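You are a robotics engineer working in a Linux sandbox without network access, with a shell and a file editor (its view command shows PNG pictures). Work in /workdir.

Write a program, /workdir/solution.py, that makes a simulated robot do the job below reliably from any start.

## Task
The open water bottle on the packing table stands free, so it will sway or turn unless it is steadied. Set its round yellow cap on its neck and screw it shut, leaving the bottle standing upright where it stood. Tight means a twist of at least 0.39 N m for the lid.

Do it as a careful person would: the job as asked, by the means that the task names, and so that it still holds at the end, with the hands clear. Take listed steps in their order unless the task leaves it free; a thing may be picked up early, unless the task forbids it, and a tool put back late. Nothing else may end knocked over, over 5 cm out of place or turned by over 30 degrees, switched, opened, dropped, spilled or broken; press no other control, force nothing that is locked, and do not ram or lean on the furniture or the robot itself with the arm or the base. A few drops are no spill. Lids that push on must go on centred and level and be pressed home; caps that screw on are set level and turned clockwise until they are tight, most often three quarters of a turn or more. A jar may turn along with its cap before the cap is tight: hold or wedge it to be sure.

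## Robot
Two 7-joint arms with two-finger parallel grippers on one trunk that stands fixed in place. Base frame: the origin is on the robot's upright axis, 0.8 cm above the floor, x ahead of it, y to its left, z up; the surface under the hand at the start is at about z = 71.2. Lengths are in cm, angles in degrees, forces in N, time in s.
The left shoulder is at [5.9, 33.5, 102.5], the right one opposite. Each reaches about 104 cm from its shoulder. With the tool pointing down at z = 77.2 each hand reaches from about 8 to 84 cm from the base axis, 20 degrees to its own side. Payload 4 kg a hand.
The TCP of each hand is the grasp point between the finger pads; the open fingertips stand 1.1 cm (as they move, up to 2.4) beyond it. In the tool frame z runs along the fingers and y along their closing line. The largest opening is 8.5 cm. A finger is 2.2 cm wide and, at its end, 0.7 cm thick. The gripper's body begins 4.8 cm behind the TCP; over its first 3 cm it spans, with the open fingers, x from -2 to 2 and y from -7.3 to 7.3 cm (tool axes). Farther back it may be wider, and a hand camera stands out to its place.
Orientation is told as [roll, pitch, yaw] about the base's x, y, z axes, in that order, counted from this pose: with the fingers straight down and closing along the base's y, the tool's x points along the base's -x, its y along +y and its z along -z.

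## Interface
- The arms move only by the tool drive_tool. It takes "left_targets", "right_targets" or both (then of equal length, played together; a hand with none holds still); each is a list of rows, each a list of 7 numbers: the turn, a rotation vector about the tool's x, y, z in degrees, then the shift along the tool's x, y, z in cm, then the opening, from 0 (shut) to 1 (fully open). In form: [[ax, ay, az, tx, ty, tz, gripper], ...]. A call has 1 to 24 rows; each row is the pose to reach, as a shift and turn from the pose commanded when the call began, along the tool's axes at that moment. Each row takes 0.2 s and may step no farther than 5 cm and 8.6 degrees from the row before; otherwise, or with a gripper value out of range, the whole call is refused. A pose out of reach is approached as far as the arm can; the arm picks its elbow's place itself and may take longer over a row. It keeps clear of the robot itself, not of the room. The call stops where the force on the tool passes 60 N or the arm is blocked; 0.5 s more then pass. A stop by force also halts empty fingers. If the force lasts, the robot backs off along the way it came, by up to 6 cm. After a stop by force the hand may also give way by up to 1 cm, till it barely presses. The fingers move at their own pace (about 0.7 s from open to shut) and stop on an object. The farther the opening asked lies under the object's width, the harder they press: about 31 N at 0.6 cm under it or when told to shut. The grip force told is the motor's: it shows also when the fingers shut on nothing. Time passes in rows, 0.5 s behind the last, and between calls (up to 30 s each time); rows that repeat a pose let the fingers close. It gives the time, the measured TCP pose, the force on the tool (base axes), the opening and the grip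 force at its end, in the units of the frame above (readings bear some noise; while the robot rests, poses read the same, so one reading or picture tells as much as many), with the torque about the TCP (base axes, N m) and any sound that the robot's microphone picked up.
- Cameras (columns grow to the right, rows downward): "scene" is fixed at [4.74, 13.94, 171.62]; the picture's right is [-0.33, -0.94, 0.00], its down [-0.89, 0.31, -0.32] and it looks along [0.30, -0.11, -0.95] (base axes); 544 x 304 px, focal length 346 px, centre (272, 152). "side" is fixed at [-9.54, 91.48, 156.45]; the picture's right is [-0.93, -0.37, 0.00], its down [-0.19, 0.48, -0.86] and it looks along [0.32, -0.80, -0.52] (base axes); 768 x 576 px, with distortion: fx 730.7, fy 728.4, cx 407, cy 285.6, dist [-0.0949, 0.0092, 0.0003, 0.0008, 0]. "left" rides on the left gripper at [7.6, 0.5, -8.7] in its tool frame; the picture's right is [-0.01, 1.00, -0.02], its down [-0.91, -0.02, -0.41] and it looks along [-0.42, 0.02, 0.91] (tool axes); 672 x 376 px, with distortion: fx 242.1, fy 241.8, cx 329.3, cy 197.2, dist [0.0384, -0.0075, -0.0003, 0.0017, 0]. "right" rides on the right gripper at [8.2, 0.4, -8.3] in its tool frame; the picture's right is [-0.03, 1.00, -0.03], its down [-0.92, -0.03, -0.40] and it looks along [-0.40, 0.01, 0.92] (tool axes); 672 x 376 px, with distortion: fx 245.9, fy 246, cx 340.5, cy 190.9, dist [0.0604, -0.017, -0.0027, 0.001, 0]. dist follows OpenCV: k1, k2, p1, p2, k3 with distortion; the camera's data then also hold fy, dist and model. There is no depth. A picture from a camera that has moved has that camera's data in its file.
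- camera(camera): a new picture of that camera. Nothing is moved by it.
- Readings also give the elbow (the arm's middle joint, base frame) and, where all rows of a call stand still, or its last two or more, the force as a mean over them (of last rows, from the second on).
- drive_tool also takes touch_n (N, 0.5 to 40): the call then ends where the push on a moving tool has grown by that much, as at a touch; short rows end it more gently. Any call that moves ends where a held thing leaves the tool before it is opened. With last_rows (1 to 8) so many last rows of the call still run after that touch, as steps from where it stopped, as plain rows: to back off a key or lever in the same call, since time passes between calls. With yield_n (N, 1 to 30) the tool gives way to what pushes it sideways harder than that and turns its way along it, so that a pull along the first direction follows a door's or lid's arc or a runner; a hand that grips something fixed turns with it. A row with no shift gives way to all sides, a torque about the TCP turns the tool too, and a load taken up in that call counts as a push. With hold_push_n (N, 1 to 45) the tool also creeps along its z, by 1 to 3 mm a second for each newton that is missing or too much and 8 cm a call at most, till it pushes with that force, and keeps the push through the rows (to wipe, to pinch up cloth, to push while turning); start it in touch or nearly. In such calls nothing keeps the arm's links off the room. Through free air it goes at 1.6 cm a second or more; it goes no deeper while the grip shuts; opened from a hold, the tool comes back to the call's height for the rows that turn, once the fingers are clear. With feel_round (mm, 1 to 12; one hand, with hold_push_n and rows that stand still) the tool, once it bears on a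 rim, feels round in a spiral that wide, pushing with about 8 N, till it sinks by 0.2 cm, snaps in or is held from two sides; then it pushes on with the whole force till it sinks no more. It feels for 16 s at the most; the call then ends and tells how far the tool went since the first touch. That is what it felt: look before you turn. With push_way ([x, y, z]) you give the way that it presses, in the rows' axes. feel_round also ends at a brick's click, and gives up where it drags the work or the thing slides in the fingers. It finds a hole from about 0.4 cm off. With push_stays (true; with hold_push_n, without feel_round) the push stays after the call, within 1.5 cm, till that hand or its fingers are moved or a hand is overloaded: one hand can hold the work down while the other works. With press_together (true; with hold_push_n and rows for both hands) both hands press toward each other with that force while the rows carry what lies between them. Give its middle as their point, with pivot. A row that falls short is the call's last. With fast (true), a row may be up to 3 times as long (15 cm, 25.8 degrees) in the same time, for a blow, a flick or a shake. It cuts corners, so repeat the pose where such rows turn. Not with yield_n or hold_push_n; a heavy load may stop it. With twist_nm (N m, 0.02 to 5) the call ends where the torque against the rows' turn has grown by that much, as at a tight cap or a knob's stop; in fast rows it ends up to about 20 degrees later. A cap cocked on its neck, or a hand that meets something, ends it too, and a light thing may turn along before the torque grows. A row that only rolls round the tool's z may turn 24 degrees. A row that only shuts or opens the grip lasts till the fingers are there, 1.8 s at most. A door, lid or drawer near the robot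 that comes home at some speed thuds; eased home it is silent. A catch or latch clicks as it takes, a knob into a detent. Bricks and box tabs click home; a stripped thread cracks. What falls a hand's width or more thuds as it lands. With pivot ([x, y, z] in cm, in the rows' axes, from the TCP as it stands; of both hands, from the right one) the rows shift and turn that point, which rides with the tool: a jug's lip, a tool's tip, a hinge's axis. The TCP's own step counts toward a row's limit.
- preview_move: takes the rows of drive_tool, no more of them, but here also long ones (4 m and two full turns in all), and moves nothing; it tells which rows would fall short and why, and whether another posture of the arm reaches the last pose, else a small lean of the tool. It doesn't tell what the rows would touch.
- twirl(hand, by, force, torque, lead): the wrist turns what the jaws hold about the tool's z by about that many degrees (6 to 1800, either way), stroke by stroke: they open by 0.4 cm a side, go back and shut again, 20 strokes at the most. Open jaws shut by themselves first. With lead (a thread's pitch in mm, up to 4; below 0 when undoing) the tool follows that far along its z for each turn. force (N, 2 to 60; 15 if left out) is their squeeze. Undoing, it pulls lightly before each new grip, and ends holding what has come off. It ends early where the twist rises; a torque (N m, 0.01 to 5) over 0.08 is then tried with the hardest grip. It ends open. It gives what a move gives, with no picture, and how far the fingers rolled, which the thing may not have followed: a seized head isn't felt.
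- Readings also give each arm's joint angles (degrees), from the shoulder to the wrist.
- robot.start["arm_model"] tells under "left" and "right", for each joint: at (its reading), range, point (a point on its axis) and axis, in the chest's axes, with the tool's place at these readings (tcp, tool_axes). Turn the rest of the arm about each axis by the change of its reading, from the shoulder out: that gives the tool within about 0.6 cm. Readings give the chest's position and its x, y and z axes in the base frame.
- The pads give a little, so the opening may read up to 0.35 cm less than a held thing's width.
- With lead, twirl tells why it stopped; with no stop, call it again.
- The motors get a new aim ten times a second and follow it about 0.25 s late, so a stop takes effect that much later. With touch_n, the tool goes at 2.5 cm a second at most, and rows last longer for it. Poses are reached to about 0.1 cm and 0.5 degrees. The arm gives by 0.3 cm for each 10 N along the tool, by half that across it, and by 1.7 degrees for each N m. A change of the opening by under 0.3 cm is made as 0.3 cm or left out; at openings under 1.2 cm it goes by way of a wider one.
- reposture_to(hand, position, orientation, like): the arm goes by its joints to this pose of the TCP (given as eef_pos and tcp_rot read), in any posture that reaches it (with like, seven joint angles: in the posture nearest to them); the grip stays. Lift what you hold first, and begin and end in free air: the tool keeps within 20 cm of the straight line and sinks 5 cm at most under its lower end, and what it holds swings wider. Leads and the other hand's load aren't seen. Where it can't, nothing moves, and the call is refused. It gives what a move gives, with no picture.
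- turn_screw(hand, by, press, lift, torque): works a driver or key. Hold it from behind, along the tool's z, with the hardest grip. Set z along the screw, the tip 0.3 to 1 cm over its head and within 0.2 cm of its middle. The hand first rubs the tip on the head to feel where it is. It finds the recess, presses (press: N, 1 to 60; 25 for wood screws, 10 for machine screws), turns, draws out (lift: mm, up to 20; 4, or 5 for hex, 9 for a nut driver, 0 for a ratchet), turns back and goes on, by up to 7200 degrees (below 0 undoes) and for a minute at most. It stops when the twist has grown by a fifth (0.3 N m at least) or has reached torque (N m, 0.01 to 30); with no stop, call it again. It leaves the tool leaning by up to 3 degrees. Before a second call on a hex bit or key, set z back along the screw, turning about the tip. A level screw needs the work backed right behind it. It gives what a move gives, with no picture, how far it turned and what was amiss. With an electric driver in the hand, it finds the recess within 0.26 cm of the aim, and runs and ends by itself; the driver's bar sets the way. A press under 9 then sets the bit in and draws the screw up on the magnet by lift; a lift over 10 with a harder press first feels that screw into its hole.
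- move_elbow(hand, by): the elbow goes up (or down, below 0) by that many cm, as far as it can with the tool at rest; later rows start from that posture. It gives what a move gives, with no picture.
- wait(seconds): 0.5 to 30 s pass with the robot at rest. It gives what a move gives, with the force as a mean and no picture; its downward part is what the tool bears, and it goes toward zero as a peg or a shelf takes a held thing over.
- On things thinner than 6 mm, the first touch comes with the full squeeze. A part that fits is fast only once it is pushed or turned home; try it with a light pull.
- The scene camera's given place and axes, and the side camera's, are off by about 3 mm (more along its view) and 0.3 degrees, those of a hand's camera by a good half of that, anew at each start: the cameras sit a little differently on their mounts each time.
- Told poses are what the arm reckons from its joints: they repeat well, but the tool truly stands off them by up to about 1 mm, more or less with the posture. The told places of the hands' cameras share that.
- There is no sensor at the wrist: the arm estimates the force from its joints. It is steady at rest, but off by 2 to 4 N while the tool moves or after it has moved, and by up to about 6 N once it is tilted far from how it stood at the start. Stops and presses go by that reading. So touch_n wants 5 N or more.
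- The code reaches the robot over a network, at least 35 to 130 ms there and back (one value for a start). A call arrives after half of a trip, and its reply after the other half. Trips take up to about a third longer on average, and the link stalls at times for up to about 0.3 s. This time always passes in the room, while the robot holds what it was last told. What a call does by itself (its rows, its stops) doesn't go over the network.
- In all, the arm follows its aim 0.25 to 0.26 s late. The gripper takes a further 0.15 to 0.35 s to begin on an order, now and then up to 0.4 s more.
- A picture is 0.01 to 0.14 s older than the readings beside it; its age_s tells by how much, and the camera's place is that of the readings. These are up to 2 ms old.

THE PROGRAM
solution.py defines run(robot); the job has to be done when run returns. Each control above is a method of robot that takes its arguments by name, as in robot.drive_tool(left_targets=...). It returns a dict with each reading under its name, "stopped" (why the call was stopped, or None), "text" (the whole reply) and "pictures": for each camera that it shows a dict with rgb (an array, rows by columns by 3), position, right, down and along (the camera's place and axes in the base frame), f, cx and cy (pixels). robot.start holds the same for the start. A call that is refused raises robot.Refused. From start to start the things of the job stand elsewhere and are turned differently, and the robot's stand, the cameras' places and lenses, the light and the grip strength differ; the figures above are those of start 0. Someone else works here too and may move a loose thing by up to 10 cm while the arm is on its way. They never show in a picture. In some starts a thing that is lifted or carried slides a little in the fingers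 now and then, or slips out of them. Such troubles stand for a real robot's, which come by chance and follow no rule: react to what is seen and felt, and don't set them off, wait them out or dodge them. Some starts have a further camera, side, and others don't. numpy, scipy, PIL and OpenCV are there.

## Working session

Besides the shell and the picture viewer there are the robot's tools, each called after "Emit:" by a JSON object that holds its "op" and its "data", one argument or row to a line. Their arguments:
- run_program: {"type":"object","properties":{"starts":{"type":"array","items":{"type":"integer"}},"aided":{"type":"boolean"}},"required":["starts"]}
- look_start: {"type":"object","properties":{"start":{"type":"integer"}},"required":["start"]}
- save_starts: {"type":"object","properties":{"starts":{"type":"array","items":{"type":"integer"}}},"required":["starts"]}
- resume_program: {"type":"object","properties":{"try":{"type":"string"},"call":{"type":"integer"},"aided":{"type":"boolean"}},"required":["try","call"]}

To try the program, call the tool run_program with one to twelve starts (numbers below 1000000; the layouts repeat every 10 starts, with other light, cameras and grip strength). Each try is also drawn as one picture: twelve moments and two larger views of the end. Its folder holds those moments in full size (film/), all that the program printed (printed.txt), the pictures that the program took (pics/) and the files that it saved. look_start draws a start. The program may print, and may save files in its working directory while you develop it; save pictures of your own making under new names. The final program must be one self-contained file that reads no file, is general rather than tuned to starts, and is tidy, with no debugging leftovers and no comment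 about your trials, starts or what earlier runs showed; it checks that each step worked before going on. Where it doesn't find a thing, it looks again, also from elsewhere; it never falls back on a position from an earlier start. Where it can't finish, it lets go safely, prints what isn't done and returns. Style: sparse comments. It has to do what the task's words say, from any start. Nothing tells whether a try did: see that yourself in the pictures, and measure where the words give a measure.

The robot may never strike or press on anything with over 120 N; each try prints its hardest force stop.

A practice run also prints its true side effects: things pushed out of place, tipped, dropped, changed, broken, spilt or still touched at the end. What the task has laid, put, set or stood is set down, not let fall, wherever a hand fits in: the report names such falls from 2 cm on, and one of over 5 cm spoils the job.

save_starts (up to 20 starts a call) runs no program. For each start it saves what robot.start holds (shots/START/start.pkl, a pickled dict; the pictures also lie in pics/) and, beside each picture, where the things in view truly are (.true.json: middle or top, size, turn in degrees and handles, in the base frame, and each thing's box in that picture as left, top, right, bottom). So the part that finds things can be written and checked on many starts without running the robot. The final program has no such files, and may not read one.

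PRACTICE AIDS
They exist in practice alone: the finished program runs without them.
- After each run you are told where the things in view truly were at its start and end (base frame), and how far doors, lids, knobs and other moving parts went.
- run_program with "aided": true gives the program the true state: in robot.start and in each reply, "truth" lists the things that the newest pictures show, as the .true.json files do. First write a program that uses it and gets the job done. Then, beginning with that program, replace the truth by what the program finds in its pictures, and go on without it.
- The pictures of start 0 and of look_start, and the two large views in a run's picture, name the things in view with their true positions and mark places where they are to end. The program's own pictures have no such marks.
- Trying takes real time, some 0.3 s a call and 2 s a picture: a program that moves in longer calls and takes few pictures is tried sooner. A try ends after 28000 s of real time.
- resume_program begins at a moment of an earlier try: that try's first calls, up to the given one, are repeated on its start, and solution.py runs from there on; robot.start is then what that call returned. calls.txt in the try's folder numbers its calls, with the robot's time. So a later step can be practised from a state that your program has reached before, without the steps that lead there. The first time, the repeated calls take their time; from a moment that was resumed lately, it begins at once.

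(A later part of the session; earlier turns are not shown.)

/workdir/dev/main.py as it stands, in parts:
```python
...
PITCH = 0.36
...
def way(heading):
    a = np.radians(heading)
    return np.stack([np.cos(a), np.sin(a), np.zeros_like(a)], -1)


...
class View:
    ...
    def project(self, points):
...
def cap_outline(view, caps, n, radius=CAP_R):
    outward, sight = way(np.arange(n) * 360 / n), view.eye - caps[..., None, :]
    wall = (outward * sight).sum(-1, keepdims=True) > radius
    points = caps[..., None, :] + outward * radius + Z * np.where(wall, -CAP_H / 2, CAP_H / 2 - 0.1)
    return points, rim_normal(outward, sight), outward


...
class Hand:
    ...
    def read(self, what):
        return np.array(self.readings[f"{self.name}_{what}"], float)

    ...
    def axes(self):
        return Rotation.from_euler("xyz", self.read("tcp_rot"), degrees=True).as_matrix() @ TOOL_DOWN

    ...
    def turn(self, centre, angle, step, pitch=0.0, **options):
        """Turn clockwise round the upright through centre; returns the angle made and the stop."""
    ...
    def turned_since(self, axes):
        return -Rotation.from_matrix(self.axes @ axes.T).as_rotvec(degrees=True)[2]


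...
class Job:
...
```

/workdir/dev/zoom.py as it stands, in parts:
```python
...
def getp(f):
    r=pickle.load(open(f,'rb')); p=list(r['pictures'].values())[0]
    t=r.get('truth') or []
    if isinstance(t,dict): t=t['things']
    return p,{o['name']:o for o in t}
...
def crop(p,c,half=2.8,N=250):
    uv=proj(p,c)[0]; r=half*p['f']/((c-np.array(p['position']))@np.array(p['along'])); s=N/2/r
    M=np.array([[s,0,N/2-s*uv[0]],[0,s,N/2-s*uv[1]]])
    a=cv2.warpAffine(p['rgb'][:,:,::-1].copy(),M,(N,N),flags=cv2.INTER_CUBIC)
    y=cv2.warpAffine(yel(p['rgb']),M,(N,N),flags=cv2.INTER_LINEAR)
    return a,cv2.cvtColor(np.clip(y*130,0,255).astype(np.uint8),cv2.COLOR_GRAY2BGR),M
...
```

Emit:
{"op": "run_program", "data": {
  "starts": [21,25,30,36],
  "aided": true
}}

```text
start 21: the program ran to its end; ended at 118 s after 85 calls; force stops 0; side effects: none; picture: runs/029_start21/film.png
truly, at the start (base frame, cm): water bottle middle [34.2, 18.3, 82.3], turned -6.0 degrees; storage box rear latch middle [64.7, 5.3, 85.6], turned to 92.0 degrees (shut 0.0, open 120.0); sponge middle [58.1, 18.4, 73.3]; lid middle [44.7, -19.5, 72.3], turned 47.0 degrees; card packing tray middle [67.5, 37.0, 74.6], turned 104.0 degrees; spare zip bag middle [59.8, -5.2, 71.9]; spare zip bag middle [59.7, -5.4, 71.8]; cotton swab pack middle [67.0, -17.8, 76.1], turned 85.0 degrees; spare zip bag middle [60.0, -4.7, 72.0]; spare zip bag middle [60.2, -4.9, 71.9]; cotton swab pack middle [66.4, -25.2, 77.9], turned 83.0 degrees; spare zip bag middle [59.9, -4.6, 71.7]; spare zip bag middle [60.3, -5.0, 71.7]; cotton swab middle [71.4, 15.5, 76.6], turned 111.0 degrees; cotton swab middle [69.7, 15.8, 74.4], turned 103.0 degrees; cotton swab middle [69.0, 16.5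, 73.7], turned 101.0 degrees
truly, at the end (base frame, cm): water bottle middle [34.2, 18.3, 82.3], turned -6.0 degrees; lid middle [34.2, 18.3, 92.7], turned 156.0 degrees; sponge middle [58.1, 18.4, 73.3]; storage box rear latch middle [64.7, 5.3, 85.6], turned to 92.0 degrees (shut 0.0, open 120.0); card packing tray middle [67.5, 37.0, 74.6], turned 104.0 degrees; cotton swab middle [69.0, 16.5, 73.7], turned 101.0 degrees; cotton swab middle [69.7, 15.8, 74.4], turned 103.0 degrees; cotton swab middle [70.0, 15.9, 73.4], turned 83.0 degrees; cotton swab middle [71.1, 18.9, 73.0], turned 162.0 degrees; spare zip bag middle [60.0, -4.7, 72.0]; cotton swab middle [71.4, 15.5, 76.6], turned 111.0 degrees; spare zip bag middle [59.9, -4.6, 71.7]; spare zip bag middle [59.8, -5.2, 71.9]; spare zip bag middle [59.7, -5.4, 71.8]; spare zip bag middle [60.2, -4.9, 71.9]; spare zip bag middle [60.3, -5.0, 71.7]
truly, parts that move: storage box rear latch turns from 0 (shut) to 120 (open) degrees: 92 at the start, 92 to 92 on the way, 92 at the end

start 25: the program ran to its end; ended at 42 s after 31 calls; force stops 0; side effects: none; picture: runs/029_start25/film.png
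truly, at the start (base frame, cm): water bottle middle [84.5, 14.2, 81.7], turned -31.0 degrees
truly, at the end (base frame, cm): water bottle middle [84.6, 14.2, 81.7], turned -31.0 degrees; sponge middle [95.1, 19.0, 72.7]; card packing tray middle [106.9, 35.9, 74.1], turned 87.0 degrees; cotton swab middle [108.0, 14.2, 73.2], turned 102.0 degrees; storage box rear latch middle [104.0, 2.9, 85.1], turned to 92.0 degrees (shut 0.0, open 120.0); cotton swab middle [108.7, 13.5, 73.9], turned 104.0 degrees; cotton swab middle [109.1, 13.6, 72.9], turned 84.0 degrees; cotton swab middle [110.1, 16.6, 72.4], turned 163.0 degrees; cotton swab middle [110.5, 13.2, 76.1], turned 112.0 degrees; cotton swab middle [110.3, 13.8, 73.4], turned 105.0 degrees; cotton swab middle [110.1, 14.6, 72.0], turned 87.0 degrees; cotton swab middle [110.3, 13.9, 72.8], turned -103.0 degrees; cotton swab middle [110.7, 12.0, 75.2], turned -78.0 degrees; cotton swab middle [111.7, 15.4, 73.6], turned -161.0 degrees; cotton swab middle [112.2, 16.3, 74.3], turned -133.0 degrees; cotton swab middle [110.8, 11.3, 74.3], turned 113.0 degrees
truly, parts that move: storage box rear latch turns from 0 (shut) to 120 (open) degrees: 92 at the start, 92 to 92 on the way, 92 at the end
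Not done: the cap isn't screwed tight, because the cap lies where the hand can't take it.

start 30: the program ran to its end; ended at 188 s after 154 calls; force stops 0; side effects: none; picture: runs/029_start30/film.png
truly, at the start (base frame, cm): water bottle middle [26.2, 12.2, 82.8], turned 163.0 degrees; storage box rear latch middle [55.5, 18.5, 86.1], turned to 92.0 degrees (shut 0.0, open 120.0); cotton swab pack middle [60.7, -11.6, 78.5], turned 90.0 degrees; lid middle [45.8, -10.4, 72.8], turned 139.0 degrees; cotton swab pack middle [61.4, -4.7, 76.7], turned 90.0 degrees; cotton swab pack middle [62.8, -11.2, 76.7], turned 91.0 degrees; cotton swab pack middle [62.1, -17.5, 76.7], turned 93.0 degrees; cotton swab pack middle [62.0, -23.6, 76.7], turned 93.0 degrees; cotton swab pack middle [62.3, -28.9, 78.5], turned 93.0 degrees; cotton swab pack middle [61.8, -4.4, 74.9], turned 90.0 degrees; cotton swab pack middle [63.4, -10.6, 74.9], turned 92.0 degrees; cotton swab pack middle [63.4, -16.8, 74.9], turned 93.0 degrees; cotton swab middle [61.0, 29.4, 77.1], turned 117.0 degrees; sponge middle [46.3, 34.1, 73.8]; cotton swab pack middle [62.8, -23.0, 74.9], turned 93.0 degrees; cotton swab middle [63.0, 24.3, 77.0], turned 157.0 degrees
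truly, at the end (base frame, cm): water bottle middle [26.2, 12.2, 82.8], turned 166.0 degrees; lid middle [26.2, 12.2, 93.2], turned -112.0 degrees; sponge middle [46.3, 34.1, 73.8]; storage box rear latch middle [55.5, 18.5, 86.1], turned to 92.0 degrees (shut 0.0, open 120.0); spare zip bag middle [52.0, 8.1, 72.5]; spare zip bag middle [51.9, 8.2, 72.3]; spare zip bag middle [51.7, 7.3, 72.3]; spare zip bag middle [51.8, 7.5, 72.4]; spare zip bag middle [52.2, 7.9, 72.4]; spare zip bag middle [52.3, 7.8, 72.2]; cotton swab middle [61.0, 29.4, 77.1], turned 117.0 degrees; cotton swab middle [63.5, 28.6, 76.7], turned 149.0 degrees; cotton swab middle [63.7, 28.2, 76.5], turned -104.0 degrees; cotton swab middle [63.9, 26.4, 76.2], turned 103.0 degrees; cotton swab middle [64.8, 30.9, 75.9], turned -102.0 degrees; cotton swab middle [65.1, 18.1, 75.0], turned 153.0 degrees
truly, parts that move: storage box rear latch turns from 0 (shut) to 120 (open) degrees: 92 at the start, 92 to 92 on the way, 92 at the end

start 36: the program ran to its end; ended at 79 s after 57 calls; force stops 0; side effects: none; picture: runs/029_start36/film.png
truly, at the start (base frame, cm): water bottle middle [37.2, -4.0, 82.3], turned -140.0 degrees; storage box rear latch middle [60.0, 9.3, 85.7], turned to 92.0 degrees (shut 0.0, open 120.0); sponge middle [51.4, 23.4, 73.3]; spare zip bag middle [55.3, -0.7, 72.1]; spare zip bag middle [55.1, -1.3, 72.0]; spare zip bag middle [55.3, -0.6, 71.8]; spare zip bag middle [55.5, -0.9, 71.9]; spare zip bag middle [55.0, -1.5, 71.8]; cotton swab middle [68.0, 14.2, 76.5], turned 151.0 degrees; cotton swab middle [66.7, 19.5, 76.7], turned 111.0 degrees; spare zip bag middle [55.6, -1.0, 71.7]; cotton swab middle [67.6, 17.8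, 76.4], turned 86.0 degrees; cotton swab middle [66.8, 18.3, 75.8], turned -79.0 degrees; cotton swab middle [67.5, 17.2, 75.8], turned 110.0 degrees; cotton swab middle [64.9, 19.8, 74.5], turned 103.0 degrees; cotton swab middle [66.9, 17.6, 74.9], turned 112.0 degrees
truly, at the end (base frame, cm): water bottle middle [37.3, -4.1, 82.3], turned -139.0 degrees; spare zip bag middle [55.3, -0.7, 72.1]; spare zip bag middle [55.0, -1.5, 71.8]; spare zip bag middle [55.3, -0.6, 71.8]; spare zip bag middle [55.1, -1.3, 72.0]; storage box rear latch middle [60.0, 9.3, 85.7], turned to 92.0 degrees (shut 0.0, open 120.0); spare zip bag middle [55.5, -0.9, 71.9]; spare zip bag middle [55.6, -1.0, 71.7]; sponge middle [51.4, 23.4, 73.3]; lid middle [46.6, -10.8, 72.3], turned 133.0 degrees; cotton swab pack middle [61.8, -21.2, 78.0], turned 84.0 degrees; cotton swab pack middle [63.3, -14.5, 76.2], turned 84.0 degrees; cotton swab pack middle [63.7, -14.2, 74.4], turned 84.0 degrees; cotton swab pack middle [63.9, -21.0, 76.2], turned 85.0 degrees; cotton swab pack middle [64.6, -20.6, 74.4], turned 86.0 degrees; cotton swab pack middle [62.6, -27.2, 76.2], turned 87.0 degrees
truly, parts that move: storage box rear latch turns from 0 (shut) to 120 (open) degrees: 92 at the start, 92 to 92 on the way, 92 at the end
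Not done: the cap isn't screwed tight, because the right arm can't reach [32.0, 1.0, 97.0].
```

```bash
cd /workdir; grep -v -E "^   |^pic.*(look_all|bottle|sight)" runs/029_start21/log.txt | cut -c1-150; echo; grep -v -E "^   |^pic" runs/029_start30/log.txt | cut -c1-150 | sed -n '/^plan/,$p'; echo; tail -14 runs/029_start36/log.txt | cut -c1-150; grep plan runs/029_start36/log.txt; grep find_cap runs/029_start25/log.txt; grep " T " runs/029_start21/log.txt | awk '{printf "%s/%s ", $2,$3; if(NR%3==0) printf "| "}'
```

```text
find_bottle [35.07 16.53 90.1 ] 1.0682504 [35.07 16.87 90.1 ] 0.78008986
approach 17 [34.25 18.46 91.71] 0.941936
approach 10 [34.25 18.41 91.74] 0.8472116
approach 5 [34.18 18.41 91.71] 0.8042157
find_cap [ 45.   -19.6   72.36] 1.6361033
plan [ 2.5  29.53 19.57  0.  ] 19.57
sight [ 44.85 -19.31  72.36] 0.96892005 1.48
sight [ 44.93 -19.3   72.36] 0.9763287 1.52
sight [ 44.9  -19.25  72.36] 0.9616824 1.53
cap [ 44.86 -19.28  72.24] 0.02
sees_higher -0.03
sight [ 44.8  -19.3   72.24] 0.9489721 1.55
sight [ 44.8  -19.18  72.24] 0.8765475 1.53
ring [34.36 18.47 91.66] 0.01 [0.77 0.77] [ 0.18  0.07 -0.05]
held [-0.02 -0.01  0.  ] 1.56
seat [-0.04 -0.03 -0.13] True
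sight [34.54 18.59 92.97] 0.99653924 1.66
sight [34.03 18.49 92.97] 0.95197594 1.54
axis [34.36 18.18 92.97] first-seat [0.18 0.11 0.  ] bias [0.18 0.41 0.  ] head 26.42 dz [ 0.5   0.22 -0.08]
stroke 70.1 70.1 0.15 -0.79 [-3.1 -1.  -1.3]
stroke 70.0 140.1 0.29 -1.01 [-2.1 -3.2  0.1]
stroke 70.1 210.2 0.0 -1.03 [-2.2  0.3 -1.6]
stroke 45.8 256.0 -0.16 -0.53 [-0.9 -0.2 -0.6]
twist 0 0.68 right lag 0.47 left 0.65 5.77 19.7
pic 21 right draw_tight [([34.3, 18.3, 82.3], -7.0, 0), ([34.3, 18.3, 92.7], 155.0, 0)]
pic 22 left check_result [([34.2, 18.3, 82.3], -6.0, 0), ([34.2, 18.3, 92.7], 156.0, 0)]
result [ 0.06 -0.08  0.  ] 0.92690766 0.9937065

plan [ 2.5  18.98 30.5   0.  ] 30.5
sight [46.11 -9.77 72.89] 0.99017733 1.48
sight [46.05 -9.88 72.89] 0.99446803 1.53
sight [45.93 -9.94 72.89] 0.98839104 1.54
cap [46.08 -9.88 73.08] 0.05
sees_higher 0.26
sight [46.02 -9.89 73.08] 0.9828865 1.51
sight [45.89 -9.63 73.08] 0.9498909 1.5
ring [26.46 12.53 92.26] 0.01 [0.76 0.76] [0.15 0.36 0.02]
held [-0.01  0.01  0.  ] 1.52
seat [ 0.02 -0.02  0.81] True
seat [0.03 0.01 0.8 ] True
seat [-0.03  0.02  0.83] True
felt [-0.1   0.3   0.17]
sight [26.28 12.73 93.57] 0.99708515 1.55
sight [25.82 12.5  93.57] 0.9827942 1.54
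axis [26.21 12.29 93.57] first-seat [-0.18  0.2   0.  ] bias [0.07 0.44 0.  ] head 30.92 dz [0.29 0.71 0.14]
stroke 70.0 70.0 0.0 -0.3 [ 0.   1.5 -0.6]
stroke 27.0 97.0 0.26 -0.16 [-0.5 -1.8 -1.4]
twist 0 -0.07 right lag -0.06 left 0.06 5.66 14.6
twist 1 -0.08 right lag 0.06 left 0.0 5.66 14.7
twist 2 -0.01 right lag 0.18 left 0.06 5.66 15.0
stroke 59.5 163.7 0.13 -0.31 [0.9 0.  0.3]
twist 0 0.0 right lag 0.0 left 0.06 5.66 14.4
twist 1 -0.07 right lag 0.18 left 0.06 5.66 14.6
twist 2 -0.01 right lag 0.06 left 0.0 5.66 14.9
stroke 14.9 186.0 0.22 -0.25 [-0.2 -1.1 -0.2]
twist 0 -0.07 right lag 0.06 left 0.0 5.66 14.8
twist 1 -0.06 right lag 0.06 left 0.0 5.66 14.3
twist 2 -0.06 right lag 0.06 left 0.0 5.66 14.7
stroke 59.3 252.7 -0.23 0.01 [ 0.2 -0.2 -0.5]
twist 0 0.62 right lag 0.59 left 0.47 5.66 14.5
result [ 0.03 -0.16  0.  ] 0.83502334 0.99687815

    59.8 r [32.53 -3.14 97.04] e 4.35 o 3.15 33.7 [175, -43, 92, 103, 44, 79, -84] 
    60.5 r [32.67 -3.09 97.08] e 4.32 o 3.15 34.0 [175, -40, 96, 103, 41, 76, -81] 
    61.3 r [32.71 -2.91 97.12] e 4.15 o 3.15 33.7 [175, -44, 92, 102, 44, 79, -84] 
    62.0 r [32.63 -2.76 97.12] e 3.99 o 3.15 34.2 [176, -46, 90, 103, 47, 81, -87] 
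    62.8 r [32.72 -2.64 97.12] e 3.89 o 3.15 34.3 [175, -45, 91, 103, 46, 79, -86] 
    63.5 r [32.74 -2.71 98.66] e 0.1 o 3.15 33.6 [175, -44, 90, 101, 44, 81, -85] 
    65.3 r [ 46.69 -10.99  99.15] e 0.12 o 3.12 33.9 [164, -49, 94, 88, 49, 88, -71] 
    67.4 r [ 46.69 -10.87  75.71] e 0.03 o 3.12 34.1 [168, -68, 111, 105, 72, 66, -85] 
    70.8 r [ 46.78 -10.82  74.13] e 0.94 o 3.12 33.9 [169, -69, 112, 105, 74, 64, -86] stopped in row 14 (right hand): the force on the tool changed b
    72.0 r [ 46.78 -10.81  74.13] e 0.01 o 5.53 0.0 [169, -69, 112, 105, 74, 64, -86] 
    73.1 r [ 46.82 -10.82  76.14] e 0.05 o 5.53 0.1 [168, -67, 110, 104, 71, 66, -85] 
    75.4 r [ 46.76 -10.78  98.6 ] e 0.07 o 5.53 0.1 [164, -50, 94, 89, 50, 88, -72] 
    76.8 l [37.24 -4.11 83.11] e 0.0 o 8.51 0.1 [-9, 80, -24, 119, 89, -66, 17] 
    79.1 l [37.64  7.87 83.07] e 0.05 o 8.51 0.1 [-23, 77, -15, 119, 107, -72, 10] 
plan [ 2.35  2.68 -0.73  0.  ] 29.27
find_cap [ 88.2 -13.   71.7] 1.6959476
-0.19/-0.53 -0.19/-0.55 -0.18/-0.54 | 0.5/-1.22 0.5/-1.2 0.49/-1.21 | 
```

```bash
cd /workdir && grep -E "^pic|^seat|^felt|^ring" runs/029_start30/log.txt | sed -n '12,30p' | cut -c1-150; cat > dev/ov.py <<'EOF'
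import sys; sys.path.insert(0,'/workdir/dev')
from zoom import getp,crop
from main import *
import glob
def V(d,n): return View(getp(glob.glob(f'/workdir/runs/{d}/p{n:02d}_*')[0])[0])
def tile(v,c,pts,half=2.8,N=300):
    a,y,M=crop(v.picture,np.array(c,float),half,N)
    for q in np.array(v.project(pts)).T@M[:,:2].T+M[:,2]: cv2.circle(a,tuple(np.round(q).astype(int)),1,(255,0,0),-1)
    return a
def circ(c,r,zs): return np.vstack([np.array(c)+way(np.arange(0,360,12.))*r+z*Z for z in zs])
EOF
python - <<'EOF'
import sys; sys.path.insert(0,'/workdir/dev')
from ov import *
rows=[]
for d,ring,a,b in(('029_start30',[26.46,12.53,92.26],[26.28,12.73,93.57],[25.82,12.5,93.57]),('029_start21',[34.36,18.47,91.66],[34.54,18.59,92.97],[34.03,18.49,92.97])):
    n=[int(f.split('/')[-1][1:3]) for f in sorted(glob.glob(f'/workdir/runs/{d}/p*neck*'))]
    ims=[tile(V(d,k),ring,circ(ring,1.5,(-.21,.21))) for k in n]
    for k,c in((n[-1]+1,a),(n[-1]+2,b)): v=V(d,k); ims.append(tile(v,c,cap_outline(v,np.array(c),36)[0]))
    rows.append(np.hstack(ims))
cv2.imwrite('/workdir/dev/s.png',np.vstack(rows))
EOF
```

```text
pic 12 right sight_cap [([26.3, 12.1, 82.8], 164.0, 1), ([45.8, -10.4, 72.8], 139.0, 0)]
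pic 13 right sight_cap [([26.3, 12.1, 82.8], 164.0, 1), ([45.8, -10.4, 72.8], 139.0, 0)]
pic 14 right sight_cap [([26.3, 12.1, 82.8], 164.0, 1), ([45.8, -10.4, 72.8], 139.0, 0)]
pic 15 right sight_cap [([26.3, 12.1, 82.8], 164.0, 0), ([45.8, -10.4, 72.8], 139.0, 0)]
pic 16 right sight_cap [([26.3, 12.1, 82.8], 164.0, 1), ([45.7, -10.1, 72.8], 138.0, 0)]
pic 17 right sight_neck [([26.3, 12.1, 82.8], 164.0, 0), ([25.2, 4.6, 95.7], 139.0, 0)]
pic 18 right sight_neck [([26.3, 12.1, 82.8], 164.0, 0), ([18.9, 14.8, 95.8], 139.0, 0)]
ring [26.46 12.53 92.26] 0.01 [0.76 0.76] [0.15 0.36 0.02]
seat [ 0.02 -0.02  0.81] True
seat [0.03 0.01 0.8 ] True
seat [-0.03  0.02  0.83] True
felt [-0.1   0.3   0.17]
pic 19 right sight_cap [([26.3, 12.2, 82.8], 165.0, 0), ([26.2, 12.3, 93.5], 139.0, 0)]
pic 20 right sight_cap [([26.3, 12.2, 82.8], 165.0, 0), ([26.2, 12.3, 93.5], 139.0, 0)]
pic 21 right draw_tight [([26.3, 12.2, 82.8], 166.0, 0), ([26.3, 12.2, 93.4], 41.0, 0)]
pic 22 right draw_tight [([26.3, 12.2, 82.8], 166.0, 0), ([26.3, 12.2, 93.4], 39.0, 0)]
pic 23 right draw_tight [([26.3, 12.2, 82.8], 166.0, 0), ([26.3, 12.2, 93.4], 36.0, 0)]
pic 24 right draw_tight [([26.3, 12.2, 82.8], 166.0, 0), ([26.2, 12.2, 93.3], -26.0, 0)]
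pic 25 right draw_tight [([26.3, 12.2, 82.8], 166.0, 0), ([26.2, 12.2, 93.3], -28.0, 0)]
```

View /workdir/dev/s.png

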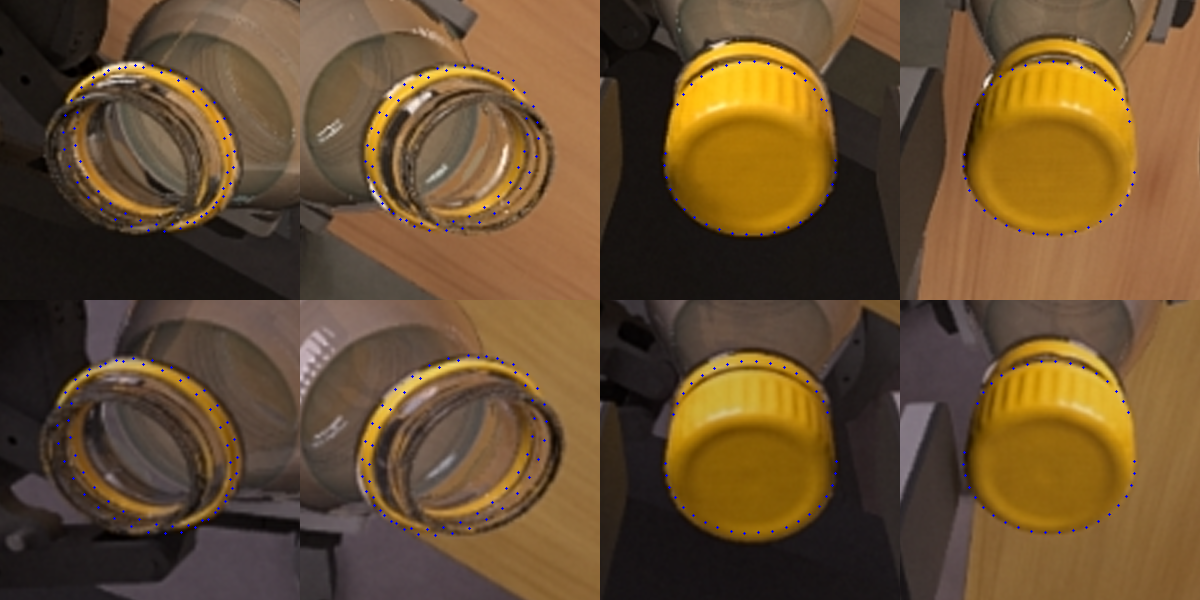

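```bash
cd /workdir && grep -B4 -E "^stroke 45.8" runs/029_start21/log.txt | cut -c1-100; sed -n 66,74p runs/029_start21/calls.txt; cat > dev/e6.py <<'EOF'

def run(robot):
    job = Job(robot); r, l = job.right, job.left; r.asked = 0; l.asked = 5.3
    cap = r.pos + 2.32 * r.axes[:, 2]; f0 = r.axes; l0 = l.axes; cmd = 0
    print('start', r.read('torque')[2], l.read('torque')[2])
    for a in [16, 4, 4] + [2.5] * 17:
        r.turn(cap, a, 2, PITCH); cmd += a
        t = robot.camera(camera='right')['truth']; t = {o['name']: o for o in (t['things'] if isinstance(t, dict) else t)}
        print(cmd, r.read('torque')[2], l.read('torque')[2], 'lag %.2f left %.2f' % ((cmd - r.turned_since(f0)) / 1.7, l.turned_since(l0) / 1.7), t['lid']['yaw'], t['water bottle']['yaw'], l.read('opening'), l.read('finger_force'))
    print(t['lid'])
EOF
cat dev/main.py dev/e6.py > solution.py;  grep -E "^pic (19|20)" runs/029_start21/log.txt
```

```text
    98.0 r [34.27 18.29 94.64] e 0.03 o 4.52 0.2 [51, 44, -23, 62, 16, 77, 26] 
    98.8 r [34.3  18.15 94.63] e 0.06 o 4.52 0.2 [51, 44, -23, 62, 16, 77, 25] 
    100.7 r [34.31 18.11 94.68] e 0.06 o 3.13 35.9 [50, 44, -23, 62, 16, 77, 26] 
    103.9 r [34.25 18.16 94.63] e 0.05 o 3.13 35.7 [55, 43, -12, 62, 8, 76, -15] stopped in row 13 (
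stroke 45.8 256.0 -0.16 -0.53 [-0.9 -0.2 -0.6]
66 94.1 s drive_tool
67 95.3 s drive_tool
68 98.0 s drive_tool
69 98.8 s drive_tool
70 100.7 s drive_tool
71 103.9 s drive_tool
72 105.0 s wait
73 106.1 s wait
74 107.2 s wait
pic 19 right sight_cap [([34.2, 18.3, 82.3], -6.0, 0), ([34.2, 18.3, 93.0], 53.0, 0)]
pic 20 right sight_cap [([34.2, 18.3, 82.3], -6.0, 0), ([34.2, 18.3, 93.0], 53.0, 0)]
```

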